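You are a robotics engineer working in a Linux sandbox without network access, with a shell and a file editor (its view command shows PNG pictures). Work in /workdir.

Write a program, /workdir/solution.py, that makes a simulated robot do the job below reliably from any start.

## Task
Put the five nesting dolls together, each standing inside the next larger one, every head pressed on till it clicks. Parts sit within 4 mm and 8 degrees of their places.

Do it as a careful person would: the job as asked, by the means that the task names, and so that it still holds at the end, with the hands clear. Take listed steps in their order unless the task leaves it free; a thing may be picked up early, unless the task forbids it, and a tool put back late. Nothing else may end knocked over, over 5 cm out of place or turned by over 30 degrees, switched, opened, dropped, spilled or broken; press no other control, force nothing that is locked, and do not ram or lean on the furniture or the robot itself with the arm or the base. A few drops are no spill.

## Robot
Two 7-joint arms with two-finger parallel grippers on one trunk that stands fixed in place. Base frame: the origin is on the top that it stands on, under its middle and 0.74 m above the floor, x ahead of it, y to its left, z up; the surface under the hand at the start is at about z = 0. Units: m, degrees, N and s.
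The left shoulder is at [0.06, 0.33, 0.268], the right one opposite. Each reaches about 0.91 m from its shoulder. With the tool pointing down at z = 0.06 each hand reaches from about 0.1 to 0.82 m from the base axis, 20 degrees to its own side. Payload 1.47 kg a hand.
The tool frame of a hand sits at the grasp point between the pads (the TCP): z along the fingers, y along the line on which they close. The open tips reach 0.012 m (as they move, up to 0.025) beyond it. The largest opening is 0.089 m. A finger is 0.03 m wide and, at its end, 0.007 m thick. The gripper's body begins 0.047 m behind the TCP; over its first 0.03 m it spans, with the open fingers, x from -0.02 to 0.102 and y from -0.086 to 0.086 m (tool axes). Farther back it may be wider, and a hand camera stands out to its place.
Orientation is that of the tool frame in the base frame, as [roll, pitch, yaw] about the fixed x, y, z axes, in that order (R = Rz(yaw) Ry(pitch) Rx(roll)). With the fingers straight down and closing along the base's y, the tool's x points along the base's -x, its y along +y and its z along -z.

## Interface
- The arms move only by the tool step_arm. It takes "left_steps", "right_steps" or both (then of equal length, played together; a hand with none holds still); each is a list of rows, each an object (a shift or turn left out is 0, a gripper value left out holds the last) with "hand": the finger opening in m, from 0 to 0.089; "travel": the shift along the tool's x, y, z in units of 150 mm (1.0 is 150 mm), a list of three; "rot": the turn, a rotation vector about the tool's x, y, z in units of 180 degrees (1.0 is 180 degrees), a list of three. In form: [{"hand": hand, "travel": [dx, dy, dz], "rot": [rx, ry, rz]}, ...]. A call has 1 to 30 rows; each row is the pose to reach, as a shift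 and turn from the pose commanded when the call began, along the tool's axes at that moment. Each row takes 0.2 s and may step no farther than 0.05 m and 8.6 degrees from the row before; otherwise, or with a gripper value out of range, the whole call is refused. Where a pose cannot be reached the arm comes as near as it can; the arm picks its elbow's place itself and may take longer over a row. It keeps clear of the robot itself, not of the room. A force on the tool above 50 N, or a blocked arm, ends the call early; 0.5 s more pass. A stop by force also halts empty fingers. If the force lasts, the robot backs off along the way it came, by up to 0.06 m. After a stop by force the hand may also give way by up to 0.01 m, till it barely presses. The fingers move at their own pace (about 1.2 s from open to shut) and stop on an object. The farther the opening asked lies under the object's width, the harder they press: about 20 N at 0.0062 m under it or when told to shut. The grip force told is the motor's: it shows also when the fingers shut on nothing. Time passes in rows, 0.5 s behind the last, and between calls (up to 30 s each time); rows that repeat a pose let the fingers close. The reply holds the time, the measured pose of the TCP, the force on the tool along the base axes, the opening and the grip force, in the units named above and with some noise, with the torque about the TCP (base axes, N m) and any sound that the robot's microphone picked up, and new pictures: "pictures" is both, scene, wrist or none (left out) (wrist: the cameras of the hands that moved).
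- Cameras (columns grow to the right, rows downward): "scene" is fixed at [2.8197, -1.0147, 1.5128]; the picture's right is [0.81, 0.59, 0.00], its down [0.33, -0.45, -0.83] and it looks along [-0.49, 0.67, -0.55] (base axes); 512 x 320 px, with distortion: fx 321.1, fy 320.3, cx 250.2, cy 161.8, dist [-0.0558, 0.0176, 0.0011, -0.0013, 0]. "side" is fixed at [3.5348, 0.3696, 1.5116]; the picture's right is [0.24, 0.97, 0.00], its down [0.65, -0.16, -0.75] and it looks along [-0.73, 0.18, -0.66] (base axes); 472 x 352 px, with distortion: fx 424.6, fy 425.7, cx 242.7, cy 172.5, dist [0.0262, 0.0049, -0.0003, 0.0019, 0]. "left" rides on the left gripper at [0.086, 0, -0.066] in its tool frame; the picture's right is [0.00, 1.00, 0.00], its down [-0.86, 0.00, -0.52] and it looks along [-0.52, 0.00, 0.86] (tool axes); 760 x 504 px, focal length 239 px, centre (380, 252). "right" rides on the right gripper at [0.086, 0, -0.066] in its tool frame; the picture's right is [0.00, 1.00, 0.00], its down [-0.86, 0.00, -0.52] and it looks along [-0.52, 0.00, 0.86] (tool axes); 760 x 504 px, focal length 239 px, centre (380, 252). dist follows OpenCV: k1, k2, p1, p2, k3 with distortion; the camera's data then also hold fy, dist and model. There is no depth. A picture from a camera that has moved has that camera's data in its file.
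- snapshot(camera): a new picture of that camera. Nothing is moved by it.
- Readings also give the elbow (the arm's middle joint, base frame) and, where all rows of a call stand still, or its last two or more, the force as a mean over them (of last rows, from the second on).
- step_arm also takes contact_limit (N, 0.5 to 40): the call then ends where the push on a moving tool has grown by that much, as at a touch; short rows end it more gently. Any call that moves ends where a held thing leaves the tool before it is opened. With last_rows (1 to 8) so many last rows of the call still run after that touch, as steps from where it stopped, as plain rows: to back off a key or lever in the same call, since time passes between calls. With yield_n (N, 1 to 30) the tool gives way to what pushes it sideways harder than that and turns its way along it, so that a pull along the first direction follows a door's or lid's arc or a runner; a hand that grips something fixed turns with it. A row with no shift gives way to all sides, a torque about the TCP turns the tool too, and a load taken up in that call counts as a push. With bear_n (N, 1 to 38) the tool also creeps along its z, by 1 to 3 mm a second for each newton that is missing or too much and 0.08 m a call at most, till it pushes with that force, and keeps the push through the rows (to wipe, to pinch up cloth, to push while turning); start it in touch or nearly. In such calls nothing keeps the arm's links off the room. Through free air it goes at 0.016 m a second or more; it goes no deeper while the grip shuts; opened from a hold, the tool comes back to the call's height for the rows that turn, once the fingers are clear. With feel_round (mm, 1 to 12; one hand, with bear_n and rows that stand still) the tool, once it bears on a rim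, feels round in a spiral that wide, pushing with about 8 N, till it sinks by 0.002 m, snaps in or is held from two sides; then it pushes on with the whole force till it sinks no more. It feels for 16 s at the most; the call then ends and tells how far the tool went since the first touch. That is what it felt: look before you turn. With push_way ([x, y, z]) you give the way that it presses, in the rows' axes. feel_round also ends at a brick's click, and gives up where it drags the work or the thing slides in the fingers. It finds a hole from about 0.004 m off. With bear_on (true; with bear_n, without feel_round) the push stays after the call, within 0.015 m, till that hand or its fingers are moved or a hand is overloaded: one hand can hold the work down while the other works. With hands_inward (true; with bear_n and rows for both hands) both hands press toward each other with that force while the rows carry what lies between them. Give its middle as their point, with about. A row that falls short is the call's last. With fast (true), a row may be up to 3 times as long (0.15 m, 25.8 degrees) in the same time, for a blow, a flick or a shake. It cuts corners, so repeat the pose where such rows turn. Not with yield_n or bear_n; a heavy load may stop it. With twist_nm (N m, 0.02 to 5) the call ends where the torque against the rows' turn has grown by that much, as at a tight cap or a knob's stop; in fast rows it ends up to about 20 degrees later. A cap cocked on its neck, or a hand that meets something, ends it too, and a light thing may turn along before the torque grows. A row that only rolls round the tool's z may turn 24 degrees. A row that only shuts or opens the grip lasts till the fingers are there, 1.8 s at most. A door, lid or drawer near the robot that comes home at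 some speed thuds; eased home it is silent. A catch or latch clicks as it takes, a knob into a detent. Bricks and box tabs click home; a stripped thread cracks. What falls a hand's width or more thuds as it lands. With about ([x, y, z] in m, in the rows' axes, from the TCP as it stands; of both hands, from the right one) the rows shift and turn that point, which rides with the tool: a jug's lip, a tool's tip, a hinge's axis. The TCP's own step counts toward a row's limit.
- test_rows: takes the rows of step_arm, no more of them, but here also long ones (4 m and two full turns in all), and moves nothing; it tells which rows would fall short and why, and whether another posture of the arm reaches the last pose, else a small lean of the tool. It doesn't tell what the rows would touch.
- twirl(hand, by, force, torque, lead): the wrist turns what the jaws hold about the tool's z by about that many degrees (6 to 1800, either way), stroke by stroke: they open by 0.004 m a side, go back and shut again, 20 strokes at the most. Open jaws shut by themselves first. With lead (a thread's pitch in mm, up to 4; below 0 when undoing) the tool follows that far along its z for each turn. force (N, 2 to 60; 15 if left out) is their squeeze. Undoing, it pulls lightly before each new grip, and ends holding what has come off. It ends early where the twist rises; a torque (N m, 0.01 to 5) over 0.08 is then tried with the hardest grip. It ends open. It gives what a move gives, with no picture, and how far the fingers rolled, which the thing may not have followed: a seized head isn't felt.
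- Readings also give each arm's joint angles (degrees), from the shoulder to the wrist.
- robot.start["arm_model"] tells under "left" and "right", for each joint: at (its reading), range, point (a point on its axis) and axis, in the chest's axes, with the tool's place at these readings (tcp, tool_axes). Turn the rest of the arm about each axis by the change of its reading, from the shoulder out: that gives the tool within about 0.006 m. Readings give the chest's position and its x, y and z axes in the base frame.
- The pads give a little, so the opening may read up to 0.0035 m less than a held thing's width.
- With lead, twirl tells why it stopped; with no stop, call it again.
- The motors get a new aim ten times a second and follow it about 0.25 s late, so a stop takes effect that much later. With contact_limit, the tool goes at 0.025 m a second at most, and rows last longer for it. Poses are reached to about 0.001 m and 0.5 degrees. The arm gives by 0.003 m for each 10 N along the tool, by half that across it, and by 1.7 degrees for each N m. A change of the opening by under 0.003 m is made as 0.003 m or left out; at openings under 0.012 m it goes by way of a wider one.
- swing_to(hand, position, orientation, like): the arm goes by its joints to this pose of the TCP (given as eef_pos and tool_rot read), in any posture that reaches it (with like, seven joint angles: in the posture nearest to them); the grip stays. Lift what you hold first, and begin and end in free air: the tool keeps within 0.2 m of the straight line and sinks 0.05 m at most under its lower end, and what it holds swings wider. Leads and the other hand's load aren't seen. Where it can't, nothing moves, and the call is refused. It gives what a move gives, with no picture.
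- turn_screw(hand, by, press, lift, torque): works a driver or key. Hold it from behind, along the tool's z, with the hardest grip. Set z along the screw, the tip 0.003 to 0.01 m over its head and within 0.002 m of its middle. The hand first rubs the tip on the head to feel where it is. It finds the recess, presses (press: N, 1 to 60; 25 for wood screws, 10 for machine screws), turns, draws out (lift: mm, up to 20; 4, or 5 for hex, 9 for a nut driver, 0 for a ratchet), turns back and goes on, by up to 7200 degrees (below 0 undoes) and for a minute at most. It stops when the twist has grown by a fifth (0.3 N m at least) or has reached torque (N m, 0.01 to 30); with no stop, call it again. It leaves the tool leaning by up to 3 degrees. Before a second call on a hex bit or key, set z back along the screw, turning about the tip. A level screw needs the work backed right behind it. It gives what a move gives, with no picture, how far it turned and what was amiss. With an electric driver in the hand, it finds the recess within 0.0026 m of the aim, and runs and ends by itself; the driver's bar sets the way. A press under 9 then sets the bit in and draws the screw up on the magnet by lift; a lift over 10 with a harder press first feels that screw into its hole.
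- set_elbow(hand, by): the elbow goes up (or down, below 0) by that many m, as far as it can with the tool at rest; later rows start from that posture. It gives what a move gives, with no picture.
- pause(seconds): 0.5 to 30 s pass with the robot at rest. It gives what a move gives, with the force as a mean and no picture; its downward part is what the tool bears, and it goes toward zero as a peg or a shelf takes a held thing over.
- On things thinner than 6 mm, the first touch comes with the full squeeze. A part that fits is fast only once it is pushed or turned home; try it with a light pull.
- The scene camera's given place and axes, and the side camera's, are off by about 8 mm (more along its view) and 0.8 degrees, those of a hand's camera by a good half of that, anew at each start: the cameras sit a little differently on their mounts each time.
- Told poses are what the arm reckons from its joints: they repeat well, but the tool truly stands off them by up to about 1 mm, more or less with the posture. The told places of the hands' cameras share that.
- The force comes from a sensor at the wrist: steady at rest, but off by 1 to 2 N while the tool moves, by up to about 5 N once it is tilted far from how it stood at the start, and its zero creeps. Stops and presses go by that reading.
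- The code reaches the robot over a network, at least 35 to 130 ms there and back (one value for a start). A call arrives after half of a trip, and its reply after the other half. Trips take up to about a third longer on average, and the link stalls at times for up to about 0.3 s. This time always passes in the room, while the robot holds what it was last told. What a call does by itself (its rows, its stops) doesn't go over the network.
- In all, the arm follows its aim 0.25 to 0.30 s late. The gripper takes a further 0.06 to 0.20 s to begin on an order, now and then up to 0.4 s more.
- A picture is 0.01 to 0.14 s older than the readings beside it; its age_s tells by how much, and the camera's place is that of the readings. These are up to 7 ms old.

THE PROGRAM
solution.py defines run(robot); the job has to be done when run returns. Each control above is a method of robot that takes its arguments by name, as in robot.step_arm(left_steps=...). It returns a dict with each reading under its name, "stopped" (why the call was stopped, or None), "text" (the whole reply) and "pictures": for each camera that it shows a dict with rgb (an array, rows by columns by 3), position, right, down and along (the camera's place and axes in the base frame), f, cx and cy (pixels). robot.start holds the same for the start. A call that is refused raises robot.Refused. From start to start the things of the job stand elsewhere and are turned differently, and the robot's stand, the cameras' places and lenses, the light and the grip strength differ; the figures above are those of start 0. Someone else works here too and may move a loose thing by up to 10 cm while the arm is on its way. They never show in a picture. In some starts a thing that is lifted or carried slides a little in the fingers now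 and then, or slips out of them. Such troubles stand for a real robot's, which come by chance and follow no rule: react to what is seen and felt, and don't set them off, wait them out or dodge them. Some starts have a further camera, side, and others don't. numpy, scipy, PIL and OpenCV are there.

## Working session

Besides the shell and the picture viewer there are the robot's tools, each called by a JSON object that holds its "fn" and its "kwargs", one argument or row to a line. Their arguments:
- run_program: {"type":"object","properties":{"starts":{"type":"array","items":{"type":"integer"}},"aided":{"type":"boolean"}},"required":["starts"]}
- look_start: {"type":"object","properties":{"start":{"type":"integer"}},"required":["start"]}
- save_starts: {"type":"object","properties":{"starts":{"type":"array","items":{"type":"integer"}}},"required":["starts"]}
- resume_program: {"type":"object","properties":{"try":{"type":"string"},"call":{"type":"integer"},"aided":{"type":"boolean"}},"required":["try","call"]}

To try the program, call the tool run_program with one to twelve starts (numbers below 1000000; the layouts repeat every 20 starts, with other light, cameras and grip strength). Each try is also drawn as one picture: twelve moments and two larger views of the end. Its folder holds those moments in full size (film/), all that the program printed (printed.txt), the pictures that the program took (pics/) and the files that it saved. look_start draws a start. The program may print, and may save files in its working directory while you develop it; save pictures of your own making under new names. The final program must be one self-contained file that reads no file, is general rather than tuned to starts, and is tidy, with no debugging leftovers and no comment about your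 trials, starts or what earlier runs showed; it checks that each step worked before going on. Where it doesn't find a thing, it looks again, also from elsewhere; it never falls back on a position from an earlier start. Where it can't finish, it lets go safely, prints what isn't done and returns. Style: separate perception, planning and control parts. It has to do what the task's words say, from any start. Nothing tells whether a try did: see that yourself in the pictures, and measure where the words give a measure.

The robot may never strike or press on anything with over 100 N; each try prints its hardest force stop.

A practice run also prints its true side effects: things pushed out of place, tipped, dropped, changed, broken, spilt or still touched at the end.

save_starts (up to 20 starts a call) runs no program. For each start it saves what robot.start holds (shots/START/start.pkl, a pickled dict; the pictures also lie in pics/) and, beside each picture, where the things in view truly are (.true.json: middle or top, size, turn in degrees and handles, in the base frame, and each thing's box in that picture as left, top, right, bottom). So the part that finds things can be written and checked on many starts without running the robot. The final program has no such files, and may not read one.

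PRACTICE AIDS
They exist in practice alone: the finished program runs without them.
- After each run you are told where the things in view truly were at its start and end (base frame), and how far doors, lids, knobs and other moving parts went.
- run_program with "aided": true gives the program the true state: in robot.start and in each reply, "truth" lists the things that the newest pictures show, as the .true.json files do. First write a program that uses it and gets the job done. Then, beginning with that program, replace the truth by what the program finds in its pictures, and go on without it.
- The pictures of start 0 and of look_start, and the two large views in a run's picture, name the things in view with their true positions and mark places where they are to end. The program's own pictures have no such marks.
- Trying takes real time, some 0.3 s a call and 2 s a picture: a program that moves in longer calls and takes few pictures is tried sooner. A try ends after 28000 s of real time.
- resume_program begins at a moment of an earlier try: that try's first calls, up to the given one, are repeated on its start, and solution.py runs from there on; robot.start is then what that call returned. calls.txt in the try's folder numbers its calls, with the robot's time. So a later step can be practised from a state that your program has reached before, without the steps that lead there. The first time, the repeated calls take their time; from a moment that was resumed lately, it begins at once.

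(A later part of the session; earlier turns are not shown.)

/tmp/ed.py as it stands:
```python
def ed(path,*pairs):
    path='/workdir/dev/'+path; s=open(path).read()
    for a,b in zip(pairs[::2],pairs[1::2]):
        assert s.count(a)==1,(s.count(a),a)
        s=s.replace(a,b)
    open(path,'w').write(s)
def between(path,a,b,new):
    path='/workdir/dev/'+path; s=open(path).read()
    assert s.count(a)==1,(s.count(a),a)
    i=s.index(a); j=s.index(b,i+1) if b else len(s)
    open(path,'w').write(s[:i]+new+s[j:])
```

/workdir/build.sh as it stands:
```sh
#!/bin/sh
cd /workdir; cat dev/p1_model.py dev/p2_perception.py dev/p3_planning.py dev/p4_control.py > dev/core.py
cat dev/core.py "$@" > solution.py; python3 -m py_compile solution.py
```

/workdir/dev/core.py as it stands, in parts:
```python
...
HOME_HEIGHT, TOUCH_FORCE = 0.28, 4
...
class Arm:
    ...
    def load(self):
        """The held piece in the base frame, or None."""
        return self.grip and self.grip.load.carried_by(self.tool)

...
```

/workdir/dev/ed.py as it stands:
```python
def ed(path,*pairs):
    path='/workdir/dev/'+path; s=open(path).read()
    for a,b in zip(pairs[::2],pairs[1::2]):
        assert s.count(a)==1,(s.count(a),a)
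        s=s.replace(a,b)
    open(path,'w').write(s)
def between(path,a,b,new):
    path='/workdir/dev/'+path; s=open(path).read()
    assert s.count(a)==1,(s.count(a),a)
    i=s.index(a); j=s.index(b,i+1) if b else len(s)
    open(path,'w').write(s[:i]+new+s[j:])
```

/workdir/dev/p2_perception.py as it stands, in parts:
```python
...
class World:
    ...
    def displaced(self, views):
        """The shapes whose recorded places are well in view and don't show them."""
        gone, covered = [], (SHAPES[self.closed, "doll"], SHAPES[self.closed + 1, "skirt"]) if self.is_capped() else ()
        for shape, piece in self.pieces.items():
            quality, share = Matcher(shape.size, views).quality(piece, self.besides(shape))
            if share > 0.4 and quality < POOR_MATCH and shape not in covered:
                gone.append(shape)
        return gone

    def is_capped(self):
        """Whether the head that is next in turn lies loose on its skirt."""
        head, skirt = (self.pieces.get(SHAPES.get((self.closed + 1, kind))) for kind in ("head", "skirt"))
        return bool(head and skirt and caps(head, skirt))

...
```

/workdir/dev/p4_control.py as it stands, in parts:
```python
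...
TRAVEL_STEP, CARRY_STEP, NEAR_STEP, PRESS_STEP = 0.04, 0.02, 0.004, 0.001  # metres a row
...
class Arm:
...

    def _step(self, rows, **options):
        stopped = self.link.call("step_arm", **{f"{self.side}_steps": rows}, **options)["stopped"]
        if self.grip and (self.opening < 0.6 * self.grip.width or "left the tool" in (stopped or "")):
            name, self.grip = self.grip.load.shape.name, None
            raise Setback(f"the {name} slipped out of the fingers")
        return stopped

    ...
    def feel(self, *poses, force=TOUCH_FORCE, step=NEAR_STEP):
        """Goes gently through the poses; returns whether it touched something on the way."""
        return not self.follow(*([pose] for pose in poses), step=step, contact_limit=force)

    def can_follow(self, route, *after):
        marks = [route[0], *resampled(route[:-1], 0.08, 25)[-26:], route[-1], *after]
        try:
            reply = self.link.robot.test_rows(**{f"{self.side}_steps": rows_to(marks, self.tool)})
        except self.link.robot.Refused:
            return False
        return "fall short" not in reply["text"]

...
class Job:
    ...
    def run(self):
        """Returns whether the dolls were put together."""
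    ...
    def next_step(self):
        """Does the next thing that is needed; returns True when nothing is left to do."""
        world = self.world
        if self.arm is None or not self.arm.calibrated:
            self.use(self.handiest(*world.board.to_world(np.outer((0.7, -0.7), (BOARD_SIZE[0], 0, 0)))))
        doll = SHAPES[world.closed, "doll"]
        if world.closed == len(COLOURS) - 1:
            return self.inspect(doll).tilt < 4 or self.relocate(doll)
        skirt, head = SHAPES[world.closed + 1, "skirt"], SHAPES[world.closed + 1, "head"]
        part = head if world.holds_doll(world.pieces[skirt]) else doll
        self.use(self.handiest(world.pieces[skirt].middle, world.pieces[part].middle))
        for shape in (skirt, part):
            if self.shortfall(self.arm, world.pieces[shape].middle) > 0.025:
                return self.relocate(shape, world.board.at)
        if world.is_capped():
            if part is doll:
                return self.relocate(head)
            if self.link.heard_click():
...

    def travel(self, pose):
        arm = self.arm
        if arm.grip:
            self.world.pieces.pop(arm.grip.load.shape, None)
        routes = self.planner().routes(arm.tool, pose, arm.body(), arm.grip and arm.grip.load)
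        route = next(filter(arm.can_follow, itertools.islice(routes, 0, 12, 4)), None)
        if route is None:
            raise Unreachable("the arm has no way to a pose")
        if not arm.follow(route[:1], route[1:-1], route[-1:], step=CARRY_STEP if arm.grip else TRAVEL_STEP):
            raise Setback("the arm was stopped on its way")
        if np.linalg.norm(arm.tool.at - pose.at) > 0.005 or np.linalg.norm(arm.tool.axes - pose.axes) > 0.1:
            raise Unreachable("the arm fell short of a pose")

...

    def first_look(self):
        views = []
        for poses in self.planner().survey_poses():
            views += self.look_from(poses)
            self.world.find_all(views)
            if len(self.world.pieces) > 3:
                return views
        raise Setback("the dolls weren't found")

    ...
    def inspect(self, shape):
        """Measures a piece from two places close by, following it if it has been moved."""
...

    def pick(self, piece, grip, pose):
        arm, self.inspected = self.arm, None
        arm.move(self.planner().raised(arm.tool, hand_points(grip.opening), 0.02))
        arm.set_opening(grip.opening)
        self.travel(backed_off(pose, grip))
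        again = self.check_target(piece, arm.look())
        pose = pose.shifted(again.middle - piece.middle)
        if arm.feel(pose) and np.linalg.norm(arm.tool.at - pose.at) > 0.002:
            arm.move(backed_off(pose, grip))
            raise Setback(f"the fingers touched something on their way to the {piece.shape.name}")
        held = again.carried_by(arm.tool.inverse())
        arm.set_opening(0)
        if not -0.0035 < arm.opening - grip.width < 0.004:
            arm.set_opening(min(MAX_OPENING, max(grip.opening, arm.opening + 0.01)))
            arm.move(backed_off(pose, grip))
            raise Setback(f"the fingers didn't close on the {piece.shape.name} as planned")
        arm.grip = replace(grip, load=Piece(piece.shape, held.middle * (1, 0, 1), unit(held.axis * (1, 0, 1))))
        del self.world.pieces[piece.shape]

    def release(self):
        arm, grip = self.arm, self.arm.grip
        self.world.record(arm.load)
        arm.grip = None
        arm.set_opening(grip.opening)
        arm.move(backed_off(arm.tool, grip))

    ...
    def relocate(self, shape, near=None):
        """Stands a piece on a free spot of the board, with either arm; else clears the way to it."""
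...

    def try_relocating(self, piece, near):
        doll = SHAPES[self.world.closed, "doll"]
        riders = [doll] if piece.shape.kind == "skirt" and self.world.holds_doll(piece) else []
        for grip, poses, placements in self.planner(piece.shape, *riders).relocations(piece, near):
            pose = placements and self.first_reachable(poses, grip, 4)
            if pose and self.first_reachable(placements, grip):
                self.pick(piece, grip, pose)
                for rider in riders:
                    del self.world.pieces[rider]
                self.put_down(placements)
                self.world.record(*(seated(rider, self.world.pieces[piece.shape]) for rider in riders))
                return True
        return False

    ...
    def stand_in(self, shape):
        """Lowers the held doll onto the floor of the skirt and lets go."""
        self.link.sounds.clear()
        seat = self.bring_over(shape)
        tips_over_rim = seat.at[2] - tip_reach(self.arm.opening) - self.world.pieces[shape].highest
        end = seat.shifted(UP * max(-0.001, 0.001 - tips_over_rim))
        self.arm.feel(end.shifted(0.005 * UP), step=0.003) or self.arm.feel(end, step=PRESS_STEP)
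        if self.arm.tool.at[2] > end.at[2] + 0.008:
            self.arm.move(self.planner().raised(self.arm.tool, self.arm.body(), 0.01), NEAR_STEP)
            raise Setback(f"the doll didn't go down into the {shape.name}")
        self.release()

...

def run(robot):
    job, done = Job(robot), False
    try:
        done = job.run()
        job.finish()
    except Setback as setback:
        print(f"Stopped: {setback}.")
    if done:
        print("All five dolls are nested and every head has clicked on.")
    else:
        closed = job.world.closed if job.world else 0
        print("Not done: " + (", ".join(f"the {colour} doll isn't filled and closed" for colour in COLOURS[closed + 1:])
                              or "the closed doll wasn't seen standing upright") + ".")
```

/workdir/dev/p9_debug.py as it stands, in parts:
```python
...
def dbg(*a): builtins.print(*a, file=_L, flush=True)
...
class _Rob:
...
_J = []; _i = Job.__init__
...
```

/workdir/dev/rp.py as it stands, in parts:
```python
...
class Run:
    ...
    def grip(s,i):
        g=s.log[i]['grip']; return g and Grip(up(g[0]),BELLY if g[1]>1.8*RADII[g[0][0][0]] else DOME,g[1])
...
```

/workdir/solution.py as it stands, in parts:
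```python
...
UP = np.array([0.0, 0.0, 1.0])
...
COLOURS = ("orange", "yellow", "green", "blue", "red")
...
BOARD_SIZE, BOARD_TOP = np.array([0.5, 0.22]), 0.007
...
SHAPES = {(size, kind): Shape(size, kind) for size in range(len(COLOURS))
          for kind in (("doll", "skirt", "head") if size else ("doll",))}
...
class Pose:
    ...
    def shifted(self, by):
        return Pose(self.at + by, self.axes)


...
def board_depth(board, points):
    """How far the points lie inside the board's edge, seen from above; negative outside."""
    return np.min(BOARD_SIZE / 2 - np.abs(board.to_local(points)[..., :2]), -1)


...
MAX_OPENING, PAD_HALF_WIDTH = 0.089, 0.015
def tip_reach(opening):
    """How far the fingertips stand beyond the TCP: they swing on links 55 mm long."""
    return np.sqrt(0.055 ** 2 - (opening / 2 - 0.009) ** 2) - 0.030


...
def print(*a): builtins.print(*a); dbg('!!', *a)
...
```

View /workdir/v/a.png

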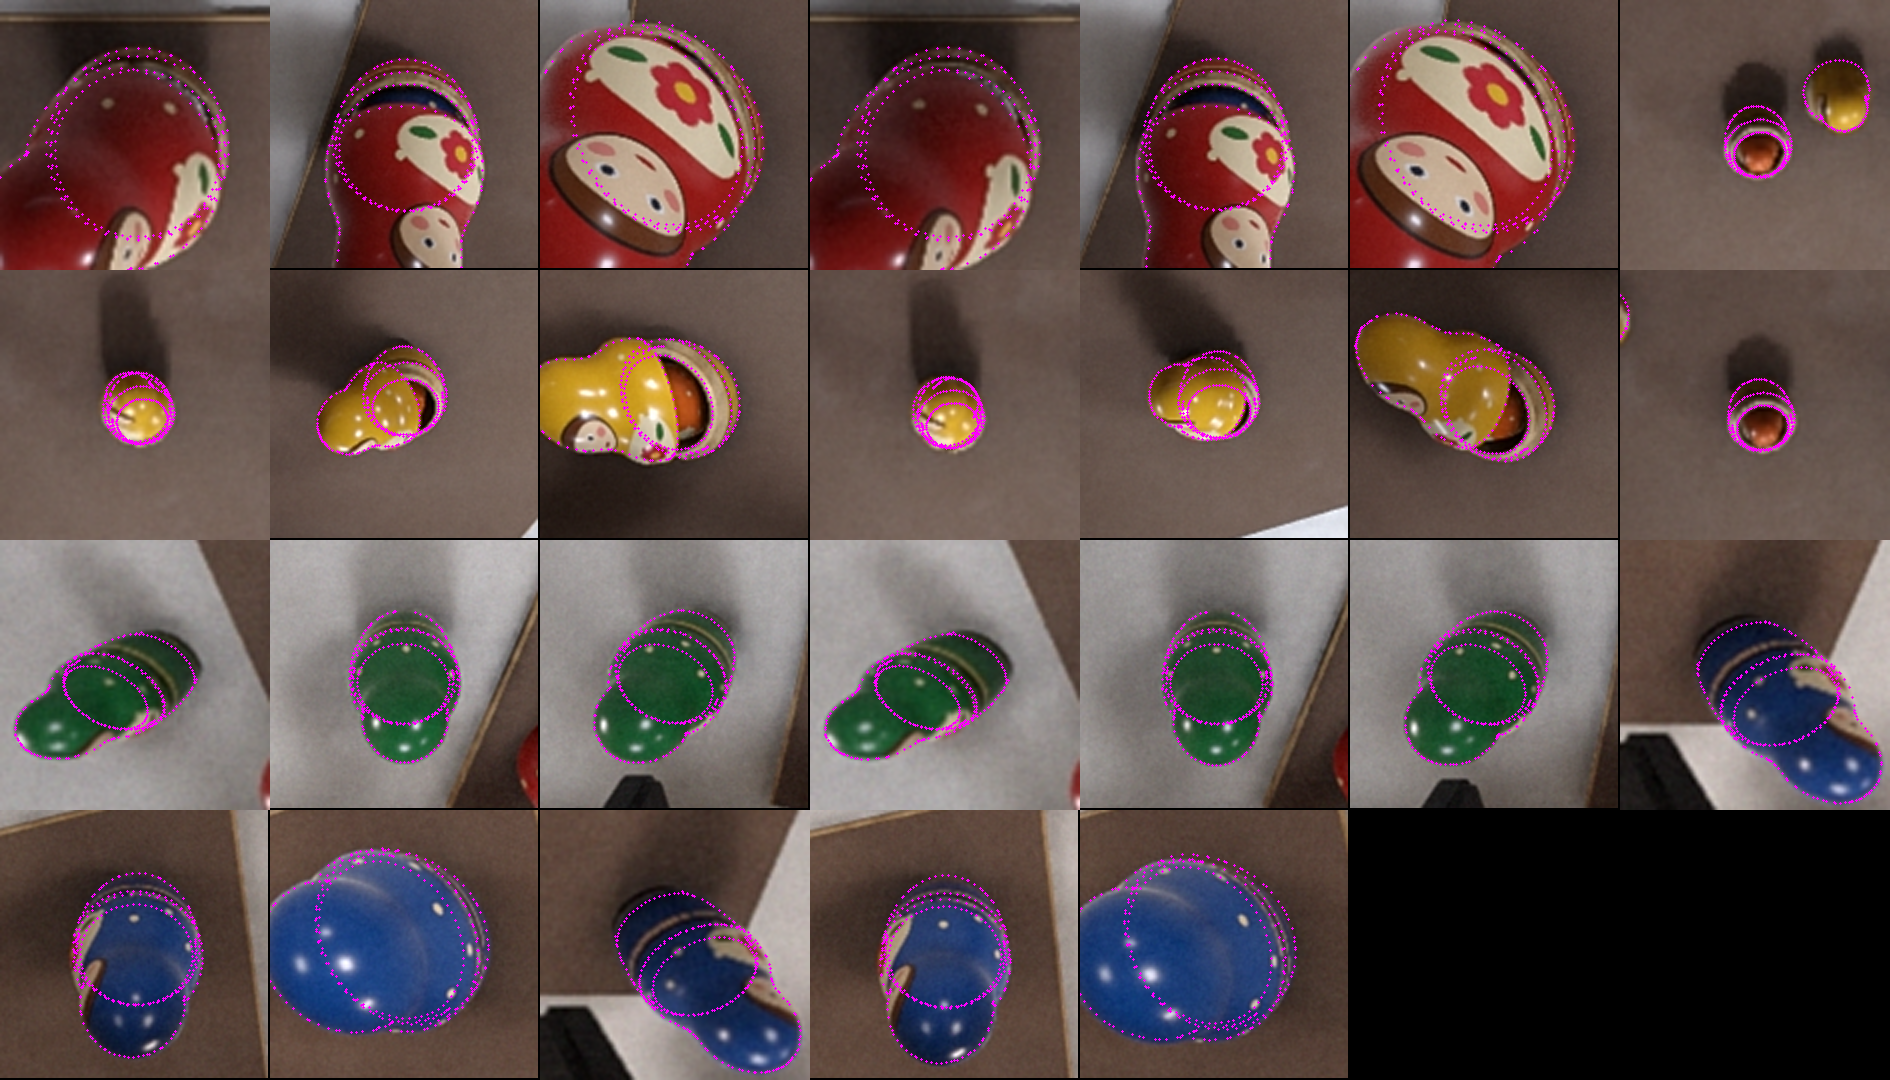

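View /workdir/start0/pics/000_right.png

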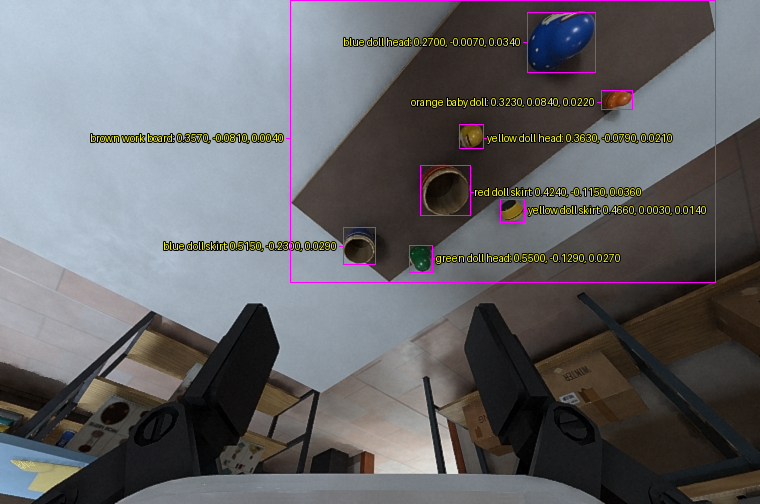

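```bash
cd /workdir && ./lg 016_start69 | grep -A9 -e "stand_in" | grep -v -e use -e inspect| cut -c1-170; grep -n -A12 "green head slipped" runs/016_start63/log.txt | cut -c1-150 | grep -v "^[0-9]*-        " ; ./lg 016_start63 | grep -B3 -A3 "press_on green" | cut -c1-200
```

```text
#53 stand_in yellow skirt
INJECT drop [0.3422, -0.0816, 0.0675]
!! Looking again: the orange doll slipped out of the fingers.
#59 recover
#64 survey
#73 find_all -> missing []#0 board <[378.5 29.8 7. ] h45 l0>
#79 find_one -> yellow skirt[378.2 -48.7 19.8] t0.0 (err[-0.8 -0.7 -0.2] T0)
--
#95 stand_in yellow skirt
INJECT drop [0.3426, -0.0815, 0.061]
!! Looking again: the orange doll slipped out of the fingers.
#101 recover
#106 survey
#115 find_all -> missing []#0 board <[378.3 29.8 7. ] h45 l0>
#121 find_one -> yellow skirt[378.3 -48.6 19.8] t0.0 (err[-0.7 -0.6 -0.2] T0)
--
#137 stand_in yellow skirt
#141 check_load -> grip(p0 foot[-0.2 -0. 45.9]) orange doll[378.2 -48.3 58.4] t0.1 (err[-0.8 -0.3 -0.6] T0)
#141 check_skirt -> yellow skirt[378.2 -48.5 19.8] t0.0 (err[-0.8 -0.5 -0.2] T0)
#143 check_load -> grip(p0 foot[-0.2 -0. 46.1]) orange doll[378.4 -48.4 51.6] t0.1 (err[-0.6 -0.4 -0.4] T0)
#143 check_skirt -> yellow skirt[378.5 -48.5 19.8] t0.0 (err[-0.5 -0.5 -0.2] T0)
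#146 release
#154 find_one -> yellow skirt[378.2 -48.9 19.8] t0.0 (err[-0.8 -0.9 -0.2] T0)
#154 find_one -> orange doll[378. -47.9 26.9] t12.5 (err[-1. 0.1 0.9] T0)
--
#231 stand_in green skirt
INJECT drop [0.6767, 0.1924, 0.1026]
!! Looking again: the yellow doll slipped out of the fingers.
#238 recover
#243 survey
#252 find_all -> missing []#0 board <[378.6 30.1 7. ] h45 l0>
#258 find_one -> green skirt[677.2 193.9 17.3] t0.0 (err[0.2 -1.1 0.3] T0)
#258 find_one -> yellow doll[676.7 195.1 28.6] t2.6 (err[0.1 -1.6 0.7] T0)
--
#306 stand_in blue skirt
INJECT drop [0.2033, -0.0516, 0.1335]
!! Looking again: the green doll slipped out of the fingers.
#313 recover
#318 survey
#327 find_all -> missing []#0 board <[379. 29.6 7. ] h45 l0>
#333 find_one -> blue skirt[194. -67.5 29.5] t0.0 (err[0. -0.5 0.5] T0)
--
#349 stand_in blue skirt
#353 check_load -> grip(p0 foot[0.3 0. 72.4]) green doll[194.5 -67.6 97.9] t0.4 (err[-0.6 -0.6 0.4] T1)
#353 check_skirt -> blue skirt[194. -67.1 29.5] t0.0 (err[-0. -0.1 0.5] T0)
#355 check_load -> grip(p0 foot[0.3 0. 72.4]) green doll[193.3 -67.2 90.7] t0.4 (err[-0.5 -0.2 0.2] T1)
#355 check_skirt -> blue skirt[193.9 -67.1 29.5] t0.0 (err[-0.1 -0.1 0.5] T0)
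#358 release
#366 find_one -> blue skirt[193.9 -67.2 29.6] t0.0 (err[-0.1 -0.2 0.6] T0)
#366 find_one -> green doll[194.9 -67.4 45.9] t1.4 (err[-1.1 0.3 0.4] T0)
--
#413 stand_in red skirt
#418 check_load -> grip(p0 foot[0.3 0.1 88.3]) blue doll[498.8 34.1 122.5] t0.2 (err[-1.2 -0.8 0.1] T0)
#418 check_skirt -> red skirt[498.5 34.9 35.5] t0.0 (err[-0.5 -0.1 -0.5] T0)
#420 check_load -> grip(p0 foot[0.3 0.2 88.3]) blue doll[498.4 35.1 115.4] t0.2 (err[-0.6 -0.8 0.1] T0)
#420 check_skirt -> red skirt[498.4 35. 35.5] t0.0 (err[-0.6 -0. -0.5] T0)
#423 release
#431 find_one -> red skirt[497.8 36.3 35.4] t0.0 (err[-1.2 1.3 -0.6] T0)
#431 find_one -> blue doll[496.6 36.2 58.2] t4.7 (err[-1.8 0.4 -0.2] T0)
125:!! Looking again: the green head slipped out of the fingers.
126-#262 recover
127-#267 survey
128-#276    find_all -> missing []#0 board <[322.6 -44.9   7. ] h135 l0>
136-#276 use right
137-#276 inspect green skirt
#242 inspect green head
#248 find_one -> green head[505.1 -61.8 25. ] t19.4 (err[0.1 0.2 0. ] T19)
#249 pick green head[505.1 -61.8 25. ] t19.4 (err[0.1 0.2 0. ] T19) grip(p0 foot[0. 0. 43.1]) <[510.6 -56.5 46.8] h29 l19>
#256 press_on green skirt
INJECT drop [0.3771, 0.0607, 0.0639]
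!! Looking again: the green head slipped out of the fingers.
#262 recover
--
#284 inspect green head
#290 find_one -> green head[370.1 56.6 26.4] t0.4 (err[0.1 -0.4 -0.6] T0)
#291 pick green head[370.1 56.6 26.4] t0.4 (err[0.1 -0.4 -0.6] T0) grip(p0 foot[0. 0. 43.1]) <[370.1 56.8 49.5] h45 l0>
#298 press_on green skirt
#302 check_load -> grip(p0 foot[-0. 0. 43.6]) green head[94.4 139.7 84.2] t0.3 (err[0.4 0.7 0.2] T0)
#302 check_skirt -> green skirt[93.8 139.5 16.6] t0.0 (err[-0.2 -0.5 -0.4] T0)
#304 check_load -> grip(p0 foot[-0. 0.1 43.5]) green head[93.7 139. 58. ] t0.2 (err[0.7 -0. -0. ] T0)
```

```bash
cd /workdir && cat > dev/p11_inject.py <<'EOF'
# ---- development only: lets each part go once, somewhere over its skirt
_get = _Rob.__getattr__; _done = set(); _rng = []
def _inject(s, name):
    f = _get(s, name)
    if name != 'step_arm': return f
    if not _rng: _rng.append(np.random.default_rng(int(s.start['pictures']['left']['rgb'].sum())))
    def g(**k):
        j = _J[0]; arm = j.arm; key = arm and arm.side + '_steps'
        if arm and arm.grip and k.get('contact_limit') == TOUCH_FORCE and arm.grip.load.shape not in _done and arm.grip.load.shape.kind != 'skirt' and arm.load.lowest > 0.025:
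            if _rng[0].random() < (0.6 if arm.grip.load.shape.kind == 'head' else 0.2):
                _done.add(arm.grip.load.shape)
                r = f(**{key: [{'travel': (np.r_[_rng[0].normal(0, 0.002, 2), 0] / 0.15).tolist()}] * 2})
                dbg('INJECT drop', r[arm.side + '_eef_pos'])
                f(**{key: [{'hand': min(0.089, r[arm.side + '_width'] + 0.012)}] * 2})
                f(**{key: [{'travel': [0, 0, -0.2]}] * 2})
                return f(**{key: [{'hand': 0.0}] * 3})
        return f(**k)
    return g
_Rob.__getattr__ = _inject
MAX_SETBACKS, MAX_STEPS = 12, 45
EOF
./build.sh dev/p9_debug.py dev/p11_inject.py
```

```text
(no output)
```

{"fn": "run_program", "kwargs": {
  "starts": [73,77,79,80,84,85],
  "aided": true
}}

```text
start 73: the program ran to its end; ended at 616 s after 426 calls; force stops 0; side effects: none; picture: runs/017_start73/film.png
truly, at the start (base frame, m): red doll skirt middle [0.403, -0.092, 0.036], turned 171.0 degrees; blue doll skirt middle [0.491, -0.301, 0.029], turned 135.0 degrees; green doll skirt middle [0.285, 0.15, 0.021], turned -10.0 degrees; yellow doll skirt middle [0.549, -0.161, 0.02], turned 23.0 degrees; orange baby doll middle [0.477, -0.143, 0.022], turned -136.0 degrees; yellow doll head middle [0.44, -0.207, 0.021], turned -128.0 degrees; green doll head middle [0.553, -0.252, 0.027], turned -29.0 degrees; blue doll head middle [0.373, 0.049, 0.034], turned -60.0 degrees; red doll head middle [0.249, 0.035, 0.043], turned 107.0 degrees; brown work board middle [0.392, -0.117, 0.004], turned 135.0 degrees
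truly, at the end (base frame, m): red doll skirt middle [0.403, -0.092, 0.036], turned 171.0 degrees; blue doll skirt middle [0.402, -0.093, 0.033], turned 165.0 degrees; green doll skirt middle [0.402, -0.093, 0.032], turned -40.0 degrees; yellow doll skirt middle [0.402, -0.094, 0.032], turned 37.0 degrees; orange baby doll middle [0.404, -0.095, 0.038], turned -133.0 degrees; yellow doll head middle [0.402, -0.094, 0.053], turned -114.0 degrees; green doll head middle [0.402, -0.093, 0.064], turned 12.0 degrees; blue doll head middle [0.402, -0.093, 0.078], turned -75.0 degrees; red doll head middle [0.403, -0.092, 0.095], turned 76.0 degrees; brown work board middle [0.392, -0.117, 0.004], turned 135.0 degrees
Looking again: the orange doll slipped out of the fingers.
Looking again: the yellow doll slipped out of the fingers.
Looking again: the green head slipped out of the fingers.
Looking again: the blue doll slipped out of the fingers.
Looking again: the red head slipped out of the fingers.
Looking again: the arm was stopped on its way.
All five dolls are nested and every head has clicked on.

start 77: the program ran to its end; ended at 698 s after 497 calls; force stops 0; side effects: none; picture: runs/017_start77/film.png
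truly, at the start (base frame, m): red doll skirt middle [0.322, -0.054, 0.036], turned 175.0 degrees; blue doll skirt middle [0.136, -0.174, 0.029], turned 148.0 degrees; green doll skirt middle [0.471, 0.21, 0.017], turned 99.0 degrees; yellow doll skirt middle [0.255, -0.131, 0.02], turned -140.0 degrees; orange baby doll middle [0.364, -0.119, 0.022], turned 10.0 degrees; yellow doll head middle [0.172, -0.275, 0.017], turned -87.0 degrees; green doll head middle [0.274, -0.196, 0.027], turned -168.0 degrees; blue doll head middle [0.442, 0.039, 0.034], turned 171.0 degrees; red doll head middle [0.555, 0.014, 0.039], turned -112.0 degrees; brown work board middle [0.308, -0.039, 0.004], turned 45.0 degrees
truly, at the end (base frame, m): red doll skirt middle [0.322, -0.055, 0.036], turned 176.0 degrees; blue doll skirt middle [0.323, -0.055, 0.033], turned 148.0 degrees; green doll head middle [0.324, -0.055, 0.064], turned -154.0 degrees; blue doll head middle [0.323, -0.055, 0.078], turned 119.0 degrees; red doll head middle [0.322, -0.055, 0.095], turned -141.0 degrees; brown work board middle [0.308, -0.039, 0.004], turned 45.0 degrees
Looking again: the orange doll slipped out of the fingers.
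Looking again: the yellow head slipped out of the fingers.
Looking again: the green head slipped out of the fingers.
Looking again: the blue head slipped out of the fingers.
All five dolls are nested and every head has clicked on.

start 79: the program ran to its end; ended at 649 s after 465 calls; force stops 0; side effects: none; picture: runs/017_start79/film.png
truly, at the start (base frame, m): red doll skirt middle [0.289, 0.096, 0.036], turned 154.0 degrees; blue doll skirt middle [0.555, -0.128, 0.029], turned -87.0 degrees; green doll skirt middle [0.071, 0.058, 0.017], turned 104.0 degrees; yellow doll skirt middle [0.525, -0.23, 0.02], turned 2.0 degrees; orange baby doll middle [0.402, -0.115, 0.022], turned -50.0 degrees; yellow doll head middle [0.58, -0.209, 0.021], turned 148.0 degrees; green doll head middle [0.298, -0.013, 0.027], turned -113.0 degrees; blue doll head middle [0.397, -0.018, 0.034], turned -73.0 degrees; red doll head middle [0.198, 0.066, 0.043], turned 130.0 degrees; brown work board middle [0.357, -0.081, 0.004], turned 135.0 degrees
truly, at the end (base frame, m): red doll skirt middle [0.288, 0.097, 0.036], turned 154.0 degrees; blue doll skirt middle [0.287, 0.096, 0.033], turned -43.0 degrees; green doll skirt middle [0.289, 0.096, 0.032], turned 116.0 degrees; yellow doll skirt middle [0.29, 0.097, 0.032], turned 35.0 degrees; orange baby doll middle [0.29, 0.099, 0.038], turned -25.0 degrees; yellow doll head middle [0.29, 0.097, 0.053], turned 176.0 degrees; green doll head middle [0.289, 0.096, 0.064], turned -110.0 degrees; blue doll head middle [0.287, 0.096, 0.078], turned -62.0 degrees; red doll head middle [0.288, 0.097, 0.095], turned 114.0 degrees; brown work board middle [0.357, -0.081, 0.004], turned 135.0 degrees
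Looking again: the yellow head slipped out of the fingers.
Looking again: the yellow doll slipped out of the fingers.
Looking again: the green head slipped out of the fingers.
Looking again: the blue head slipped out of the fingers.
Looking again: the blue doll slipped out of the fingers.
All five dolls are nested and every head has clicked on.

start 80: the program ran to its end; ended at 740 s after 507 calls; force stops 0; side effects: none; picture: runs/017_start80/film.png
truly, at the start (base frame, m): red doll skirt middle [0.424, -0.115, 0.036], turned -128.0 degrees; blue doll skirt middle [0.515, -0.23, 0.029], turned 115.0 degrees; green doll skirt middle [0.17, 0.17, 0.017], turned -95.0 degrees; yellow doll skirt middle [0.466, 0.003, 0.014], turned 140.0 degrees; orange baby doll middle [0.323, 0.084, 0.022], turned 115.0 degrees; yellow doll head middle [0.363, -0.079, 0.021], turned 29.0 degrees; green doll head middle [0.55, -0.129, 0.027], turned 40.0 degrees; blue doll head middle [0.27, -0.007, 0.034], turned -84.0 degrees; red doll head middle [0.109, 0.052, 0.04], turned -61.0 degrees; brown work board middle [0.357, -0.081, 0.004], turned 135.0 degrees
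truly, at the end (base frame, m): red doll skirt middle [0.425, -0.114, 0.036], turned -128.0 degrees; blue doll skirt middle [0.425, -0.114, 0.033], turned 129.0 degrees; green doll skirt middle [0.425, -0.113, 0.032], turned -160.0 degrees; yellow doll skirt middle [0.425, -0.111, 0.032], turned 133.0 degrees; orange baby doll middle [0.425, -0.109, 0.038], turned 71.0 degrees; yellow doll head middle [0.425, -0.111, 0.053], turned 61.0 degrees; green doll head middle [0.425, -0.113, 0.064], turned 32.0 degrees; blue doll head middle [0.425, -0.114, 0.078], turned -106.0 degrees; red doll head middle [0.425, -0.114, 0.095], turned -75.0 degrees; brown work board middle [0.357, -0.081, 0.004], turned 135.0 degrees
Looking again: the orange doll slipped out of the fingers.
Looking again: the yellow head slipped out of the fingers.
Looking again: the yellow doll slipped out of the fingers.
Looking again: the green head slipped out of the fingers.
Looking again: the green doll slipped out of the fingers.
Looking again: the blue head slipped out of the fingers.
Looking again: the red head slipped out of the fingers.
Looking again: the arm was stopped on its way.
All five dolls are nested and every head has clicked on.

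start 84: the program ran to its end; ended at 699 s after 473 calls; force stops 0; side effects: none; picture: runs/017_start84/film.png
truly, at the start (base frame, m): red doll skirt middle [0.321, 0.013, 0.036], turned 79.0 degrees; blue doll skirt middle [0.491, -0.301, 0.029], turned 135.0 degrees; green doll skirt middle [0.348, 0.216, 0.017], turned 155.0 degrees; yellow doll skirt middle [0.467, -0.146, 0.02], turned -77.0 degrees; orange baby doll middle [0.383, -0.045, 0.022], turned 169.0 degrees; yellow doll head middle [0.594, -0.28, 0.019], turned 22.0 degrees; green doll head middle [0.592, -0.151, 0.026], turned 133.0 degrees; blue doll head middle [0.279, -0.074, 0.034], turned 145.0 degrees; red doll head middle [0.119, 0.006, 0.036], turned 145.0 degrees; brown work board middle [0.392, -0.117, 0.004], turned 135.0 degrees
truly, at the end (base frame, m): red doll skirt middle [0.322, 0.013, 0.036], turned 80.0 degrees; blue doll skirt middle [0.322, 0.013, 0.033], turned -165.0 degrees; green doll skirt middle [0.322, 0.014, 0.032], turned 140.0 degrees; yellow doll skirt middle [0.322, 0.014, 0.032], turned -46.0 degrees; orange baby doll middle [0.32, 0.015, 0.038], turned -173.0 degrees; yellow doll head middle [0.322, 0.014, 0.053], turned -105.0 degrees; green doll head middle [0.322, 0.014, 0.064], turned 162.0 degrees; blue doll head middle [0.322, 0.013, 0.078], turned 166.0 degrees; red doll head middle [0.322, 0.013, 0.095], turned -167.0 degrees; brown work board middle [0.392, -0.117, 0.004], turned 135.0 degrees
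Looking again: the yellow head slipped out of the fingers.
Looking again: the green head slipped out of the fingers.
Looking again: the blue head slipped out of the fingers.
Looking again: the red head slipped out of the fingers.
Looking again: the arm was stopped on its way.
All five dolls are nested and every head has clicked on.

start 85: the program ran to its end; ended at 682 s after 467 calls; force stops 0; side effects: none; picture: runs/017_start85/film.png
truly, at the start (base frame, m): red doll skirt middle [0.349, -0.006, 0.036], turned -115.0 degrees; blue doll skirt middle [0.194, -0.067, 0.029], turned 45.0 degrees; green doll skirt middle [0.657, 0.176, 0.017], turned -10.0 degrees; yellow doll skirt middle [0.292, -0.052, 0.02], turned -179.0 degrees; orange baby doll middle [0.425, -0.035, 0.022], turned 126.0 degrees; yellow doll head middle [0.41, 0.1, 0.021], turned 179.0 degrees; green doll head middle [0.275, -0.232, 0.023], turned 20.0 degrees; blue doll head middle [0.468, 0.066, 0.034], turned -152.0 degrees; red doll head middle [0.525, 0.139, 0.043], turned 4.0 degrees; brown work board middle [0.378, 0.032, 0.004], turned 45.0 degrees
truly, at the end (base frame, m): red doll skirt middle [0.348, -0.006, 0.036], turned -115.0 degrees; blue doll skirt middle [0.346, -0.006, 0.033], turned 71.0 degrees; green doll skirt middle [0.347, -0.006, 0.032], turned -33.0 degrees; yellow doll skirt middle [0.345, -0.007, 0.032], turned -115.0 degrees; orange baby doll middle [0.346, -0.009, 0.038], turned -169.0 degrees; yellow doll head middle [0.345, -0.007, 0.053], turned 169.0 degrees; green doll head middle [0.347, -0.006, 0.064], turned 34.0 degrees; blue doll head middle [0.346, -0.006, 0.078], turned -172.0 degrees; red doll head middle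 [0.348, -0.006, 0.095], turned -30.0 degrees; brown work board middle [0.378, 0.032, 0.004], turned 45.0 degrees
Looking again: the yellow doll slipped out of the fingers.
Looking again: the green head slipped out of the fingers.
Looking again: the green doll slipped out of the fingers.
Looking again: the blue head slipped out of the fingers.
Looking again: the blue doll slipped out of the fingers.
Looking again: the red head slipped out of the fingers.
All five dolls are nested and every head has clicked on.
```

```bash
cd /workdir; for r in 73 80 84 85; do echo == $r; ./lg 017_start$r | tail -24 | grep -v -e use -e "board" | cut -c1-230; done; ./lg 017_start79 | grep -A16 "green head slipped" | cut -c1-200
```

```text
== 73
#375 press_on red skirt
#379 check_load -> grip(p0 foot[0.5 -0. 55.7]) red head[402.5 -92.5 151.6] t0.2 (err[-0.5 0.5 0.6] T0)
#379 check_skirt -> red skirt[402.5 -92.2 35.1] t0.0 (err[-0.5 -0.2 -0.9] T0)
#381 check_load -> grip(p0 foot[0.6 0. 55.7]) red head[402.8 -92.3 103.7] t0.2 (err[-0.2 -0.3 0.7] T0)
#381 check_skirt -> red skirt[402.6 -92.3 35.1] t0.0 (err[-0.4 -0.3 -0.9] T0)
INJECT drop [0.4037, -0.0939, 0.1235]
!! Looking again: the red head slipped out of the fingers.
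#385 recover
#386 t560.1 [0.4033, -0.0936, 0.1878] F [-0.2, 0.0, 0.2] w 0.0 22.5 stopped in row 3 (right hand): the held thing left the tool; the commanded pose is now the [] [33, -7, 1, 132, 0, 55, 4]
!! Looking again: the arm was stopped on its way.
#386 recover
#391 survey
#400 inspect red head
#406 find_one -> red head[402.2 -91.5 96.4] t1.0 (err[-0.8 0.5 0.4] T0)
#407 pick red head[402.2 -91.5 96.4] t1.0 (err[-0.8 0.5 0.4] T0) grip(p0 foot[0. 0. 56.3]) <[401.9 -91.4 117.1] h30 l1>
#414 press_on red skirt
#415 t602.9 [0.4026, -0.0913, 0.1163] F [0.6, -0.2, 1.0] w 0.0411 27.5 stopped in row 12 (right hand): the force on the tool changed by as much as was asked; the ['heard: snap'] [32, 0, 2, 138, -1, 41, 6]
#415 release
#417 inspect red doll
#423 find_one -> red doll[402.4 -91.6 68.5] t0.0 (err[-0.6 0.4 -0.7] T0)
!! All five dolls are nested and every head has clicked on.
real 865 cpu 72 pictures 91
== 80
#455 press_on red skirt
#460 check_load -> grip(p0 foot[-0. -0.2 56.3]) red head[424.4 -114.6 153.2] t0.4 (err[-1.6 -0.6 -0.8] T2)
#460 check_skirt -> red skirt[423.7 -114.6 35.7] t0.0 (err[-0.3 0.4 -0.3] T0)
#462 check_load -> grip(p0 foot[0. -0.3 56.1]) red head[424.2 -114.3 103.5] t0.3 (err[-0.8 -0.3 -0.5] T1)
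#462 check_skirt -> red skirt[424. -114.5 35.7] t0.0 (err[-0. 0.5 -0.3] T0)
INJECT drop [0.4216, -0.1149, 0.1238]
!! Looking again: the red head slipped out of the fingers.
#466 recover
#467 t683.8 [0.4214, -0.1155, 0.1887] F [0.8, -0.2, -0.2] w 0.0 18.8 stopped in row 3 (right hand): the held thing left the tool; the commanded pose is now the [] [24, -6, 6, 131, 0, 55, 0]
!! Looking again: the arm was stopped on its way.
#467 recover
#472 survey
#481 inspect red head
#487 find_one -> red head[423.9 -113.9 96.5] t1.0 (err[-0.1 0.1 0.5] T0)
#488 pick red head[423.9 -113.9 96.5] t1.0 (err[-0.1 0.1 0.5] T0) grip(p0 foot[0. 0. 56.3]) <[424.2 -113.7 117.1] h30 l1>
#495 press_on red skirt
#496 t726.9 [0.4249, -0.1134, 0.1161] F [0.0, -0.2, 1.1] w 0.041 22.2 stopped in row 13 (right hand): the force on the tool changed by as much as was asked; the ['heard: snap'] [35, 1, -4, 135, 0, 44, 0]
#496 release
#498 inspect red doll
#504 find_one -> red doll[424.8 -113.3 68.5] t0.0 (err[-0.2 0.7 -0.7] T0)
!! All five dolls are nested and every head has clicked on.
real 1053 cpu 81 pictures 107
== 84
#422 press_on red skirt
#426 check_load -> grip(p0 foot[-0.2 -0.1 56.3]) red head[321. 12.7 152.2] t0.1 (err[-1. -0.3 1.2] T2)
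#426 check_skirt -> red skirt[320.9 12.4 35.7] t0.0 (err[-0.1 -0.6 -0.3] T0)
#428 check_load -> grip(p0 foot[-0.2 -0.1 56.5]) red head[321.1 12.1 104.2] t0.1 (err[-0.9 -0.9 0.2] T2)
#428 check_skirt -> red skirt[321. 12.5 35.7] t0.0 (err[0. -0.5 -0.3] T0)
INJECT drop [0.3232, 0.0127, 0.1248]
!! Looking again: the red head slipped out of the fingers.
#432 recover
#433 t641.2 [0.3231, 0.0131, 0.1874] F [0.4, -0.4, 0.4] w 0.0 15.8 stopped in row 3 (right hand): the held thing left the tool; the commanded pose is now the [] [37, -4, 14, 129, 1, 55, -8]
!! Looking again: the arm was stopped on its way.
#433 recover
#438 survey
#447 inspect red head
#453 find_one -> red head[321.4 12. 96.7] t0.3 (err[0.4 -0. 0.7] T0)
#454 pick red head[321.4 12. 96.7] t0.3 (err[0.4 -0. 0.7] T0) grip(p0 foot[0. 0. 56.3]) <[321.4 12.1 117.4] h60 l0>
#461 press_on red skirt
#462 t685.7 [0.3222, 0.0144, 0.1158] F [-0.3, -1.2, 1.8] w 0.0414 26.7 stopped in row 13 (right hand): the force on the tool changed by as much as was asked; the ['heard: snap'] [44, 2, 8, 134, -1, 43, -6]
#462 release
#464 inspect red doll
#470 find_one -> red doll[321.7 13. 69.2] t0.0 (err[-0.3 -0. -0. ] T0)
!! All five dolls are nested and every head has clicked on.
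real 1006 cpu 70 pictures 101
== 85
#403 inspect red head
#409 find_one -> red head[524.6 140.9 42.6] t0.0 (err[-0.4 1.9 -0.4] T0)
#410 pick red head[524.6 140.9 42.6] t0.0 (err[-0.4 1.9 -0.4] T0) grip(p0 foot[0. 0. 56.3]) <[524.6 140.9 63.3] h-15 l0>
#417 press_on red skirt
#421 check_load -> grip(p0 foot[0.5 -0. 56.3]) red head[347.6 -5.8 151.1] t0.4 (err[-0.4 1.2 0.1] T0)
#421 check_skirt -> red skirt[347.4 -5.2 35.1] t0.0 (err[-0.6 0.8 -0.9] T0)
#423 check_load -> grip(p0 foot[0.5 -0.1 56.3]) red head[347.5 -5.7 103.5] t0.4 (err[-0.5 1.3 0.5] T1)
#423 check_skirt -> red skirt[347.6 -5.4 35.1] t0.0 (err[-0.4 0.6 -0.9] T0)
INJECT drop [0.3453, -0.0049, 0.1238]
!! Looking again: the red head slipped out of the fingers.
#427 recover
#432 survey
#441 inspect red head
#447 find_one -> red head[347.6 -4.3 96.1] t0.9 (err[-0.4 1.7 0.1] T0)
#448 pick red head[347.6 -4.3 96.1] t0.9 (err[-0.4 1.7 0.1] T0) grip(p0 foot[0. 0. 56.3]) <[347.7 -4. 116.8] h-45 l1>
#455 press_on red skirt
#456 t668.9 [0.3481, -0.0051, 0.1161] F [0.5, -0.4, 0.8] w 0.0412 27.5 stopped in row 12 (left hand): the force on the tool changed by as much as was asked; the ['heard: snap'] [42, 3, 7, 133, 0, 42, 4]
#456 release
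#458 inspect red doll
#464 find_one -> red doll[348.1 -4.5 69. ] t0.0 (err[0.1 1.5 -0.2] T0)
!! All five dolls are nested and every head has clicked on.
real 977 cpu 79 pictures 100
!! Looking again: the green head slipped out of the fingers.
#227 recover
#232 survey
#241 find_all -> missing []#0 board <[356.8 -79. 7. ] h135 l0>
 yellow doll[204.2 -35.6 35. ] t0.0 (err[-1.8 -2.6 0.1] T0)
#241 use right
#241 inspect green head
#247 find_one -> green head[204.9 -35.6 57.7] t1.0 (err[-0.1 -0.6 0.7] T0)
#248 pick green head[204.9 -35.6 57.7] t1.0 (err[-0.1 -0.6 0.7] T0) grip(p0 foot[0. 0. 43.1]) <[205.2 -35.8 80.8] h60 l1>
#255 press_on green skirt
#256 t370.1 [0.206, -0.034, 0.0795] F [0.4, 0.7, 1.3] w 0.0269 27.0 stopped in row 12 (right hand): the force on the tool changed by as much as was asked; the ['heard: snap'] [49, -11, 14, 156, 6, 33,
#256 release
#258 use right
#258 inspect blue skirt
#264 find_one -> blue skirt[554.3 -128. 29.4] t0.0 (err[-0.7 0. 0.4] T0)
#264 relocate blue skirt
#264 use right
```

```bash
cd /workdir && ./build.sh && awk 'length>120{print FILENAME":"FNR": "$0}' dev/p[1-4]_*.py; python3 - <<'EOF'
import ast,re
s=open('/workdir/solution.py').read(); t=ast.parse(s); names=set()
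for n in ast.walk(t):
    if isinstance(n,(ast.FunctionDef,ast.ClassDef)): names.add(n.name)
    if isinstance(n,ast.Name) and isinstance(n.ctx,ast.Store): names.add(n.id)
    if isinstance(n,ast.Attribute) and isinstance(n.ctx,ast.Store): names.add(n.attr)
    if isinstance(n,ast.arg): names.add(n.arg)
    if isinstance(n,ast.alias): names.add(n.asname or n.name)
print('unused',[n for n in names if len(re.findall(r'\b'+n+r'\b',s))<2])
print('no docstring',[n.name for n in ast.walk(t) if isinstance(n,(ast.FunctionDef,ast.ClassDef)) and not ast.get_docstring(n) and n.end_lineno-n.lineno>4 and n.name!='__init__'])
print(len(s.splitlines()), re.findall(r'truth|open\(|pickle|debug|trial',s))
EOF
python3 -m pyflakes solution.py 2>&1 | head -3
```

```text
dev/p3_planning.py:41:         return np.any((np.abs(y) > self.width / 2 + 0.0007) & (np.abs(x) < PAD_HALF_WIDTH) & (z < tip_reach(self.width)))
dev/p3_planning.py:177:         return skirt.tilt < 5 and skirt.lowest < 0.011 and abs(board_depth(self.board, skirt.foot)) > 0.8 * skirt.shape.radius
unused ['__missing__']
no docstring ['run', 'call', '_step', 'can_follow', 'travel', 'first_look', 'pick', 'release', 'try_relocating']
1987 []
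python3.13: No module named pyflakes
```

```bash
cd /workdir && cat > /tmp/e.py <<'EOF'
from ed import *
ed('p3_planning.py','''        return np.any((np.abs(y) > self.width / 2 + 0.0007) & (np.abs(x) < PAD_HALF_WIDTH) & (z < tip_reach(self.width)))
''','''        between_pads = (np.abs(x) < PAD_HALF_WIDTH) & (z < tip_reach(self.width))
        return np.any(between_pads & (np.abs(y) > self.width / 2 + 0.0007))
''','''        return skirt.tilt < 5 and skirt.lowest < 0.011 and abs(board_depth(self.board, skirt.foot)) > 0.8 * skirt.shape.radius
''','''        return (skirt.tilt < 5 and skirt.lowest < BOARD_TOP + 0.004
                and abs(board_depth(self.board, skirt.foot)) > 0.8 * skirt.shape.radius)
''')
ed('p2_perception.py','''        gone, covered = [], (SHAPES[self.closed, "doll"], SHAPES[self.closed + 1, "skirt"]) if self.is_capped() else ()
''','''        covered = (SHAPES[self.closed, "doll"], SHAPES[self.closed + 1, "skirt"]) if self.is_capped() else ()
        gone = []
''')
ed('p4_control.py','''        if world.closed == len(COLOURS) - 1:
            return self.inspect(doll).tilt < 4 or self.relocate(doll)
        skirt, head = SHAPES[world.closed + 1, "skirt"], SHAPES[world.closed + 1, "head"]
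''','''        if world.closed < len(COLOURS) - 1:
            self.nest(doll, SHAPES[world.closed + 1, "skirt"], SHAPES[world.closed + 1, "head"])
            return False
        upright = self.inspect(doll).tilt < 4
        if not upright:
            self.relocate(doll)
        return upright

    def nest(self, doll, skirt, head):
        """One step toward shutting the doll in: sets a piece right, stands the doll in or presses the head on."""
        world = self.world
''','''        self.arm.feel(end.shifted(0.005 * UP), step=0.003) or self.arm.feel(end, step=PRESS_STEP)
''','''        if not self.arm.feel(end.shifted(0.005 * UP), step=0.003):
            self.arm.feel(end, step=PRESS_STEP)
''','''    def _step(self, rows, **options):
''','''    def _step(self, rows, **options):
        """Plays the rows and checks that the load is still held; returns why the call was stopped, or None."""
''','''    def can_follow(self, route, *after):
''','''    def can_follow(self, route, *after):
        """Whether the robot says that it can reach all of the route, and the poses after it."""
''','''    def travel(self, pose):
''','''    def travel(self, pose):
        """Takes the hand and its load to the pose, over everything on the table."""
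''','''    def first_look(self):
''','''    def first_look(self):
        """Finds the pieces roughly, with the camera not yet calibrated; returns the views."""
''','''    def pick(self, piece, grip, pose):
''','''    def pick(self, piece, grip, pose):
        """Grasps the piece at that tool pose, checking its place before and its width after."""
''','''    def release(self):
''','''    def release(self):
        """Opens the fingers and draws them off the piece."""
''','''    def try_relocating(self, piece, near):
''','''    def try_relocating(self, piece, near):
        """Moves the piece, and any doll in it, with the arm in use; returns whether there was a way."""
''','''def run(robot):
''','''def run(robot):
    """Nests the dolls, takes the hands away and says what is done."""
''')
EOF
./py /tmp/e.py && ./build.sh && awk 'length>120' solution.py; tail -20 solution.py; cp solution.py dev/final_v1.py; md5sum solution.py
```

```text
        finally:
            if self.link.heard_click():
                self.world.record_closed(self.world.pieces.get(shape, skirt))
        raise Setback(f"the head didn't click onto the {shape.name}")


def run(robot):
    """Nests the dolls, takes the hands away and says what is done."""
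    job, done = Job(robot), False
    try:
        done = job.run()
        job.finish()
    except Setback as setback:
        print(f"Stopped: {setback}.")
    if done:
        print("All five dolls are nested and every head has clicked on.")
    else:
        closed = job.world.closed if job.world else 0
        print("Not done: " + (", ".join(f"the {colour} doll isn't filled and closed" for colour in COLOURS[closed + 1:])
                              or "the closed doll wasn't seen standing upright") + ".")
ab91f6e6b3d2c8796e4c9d77395531a3  solution.py
```

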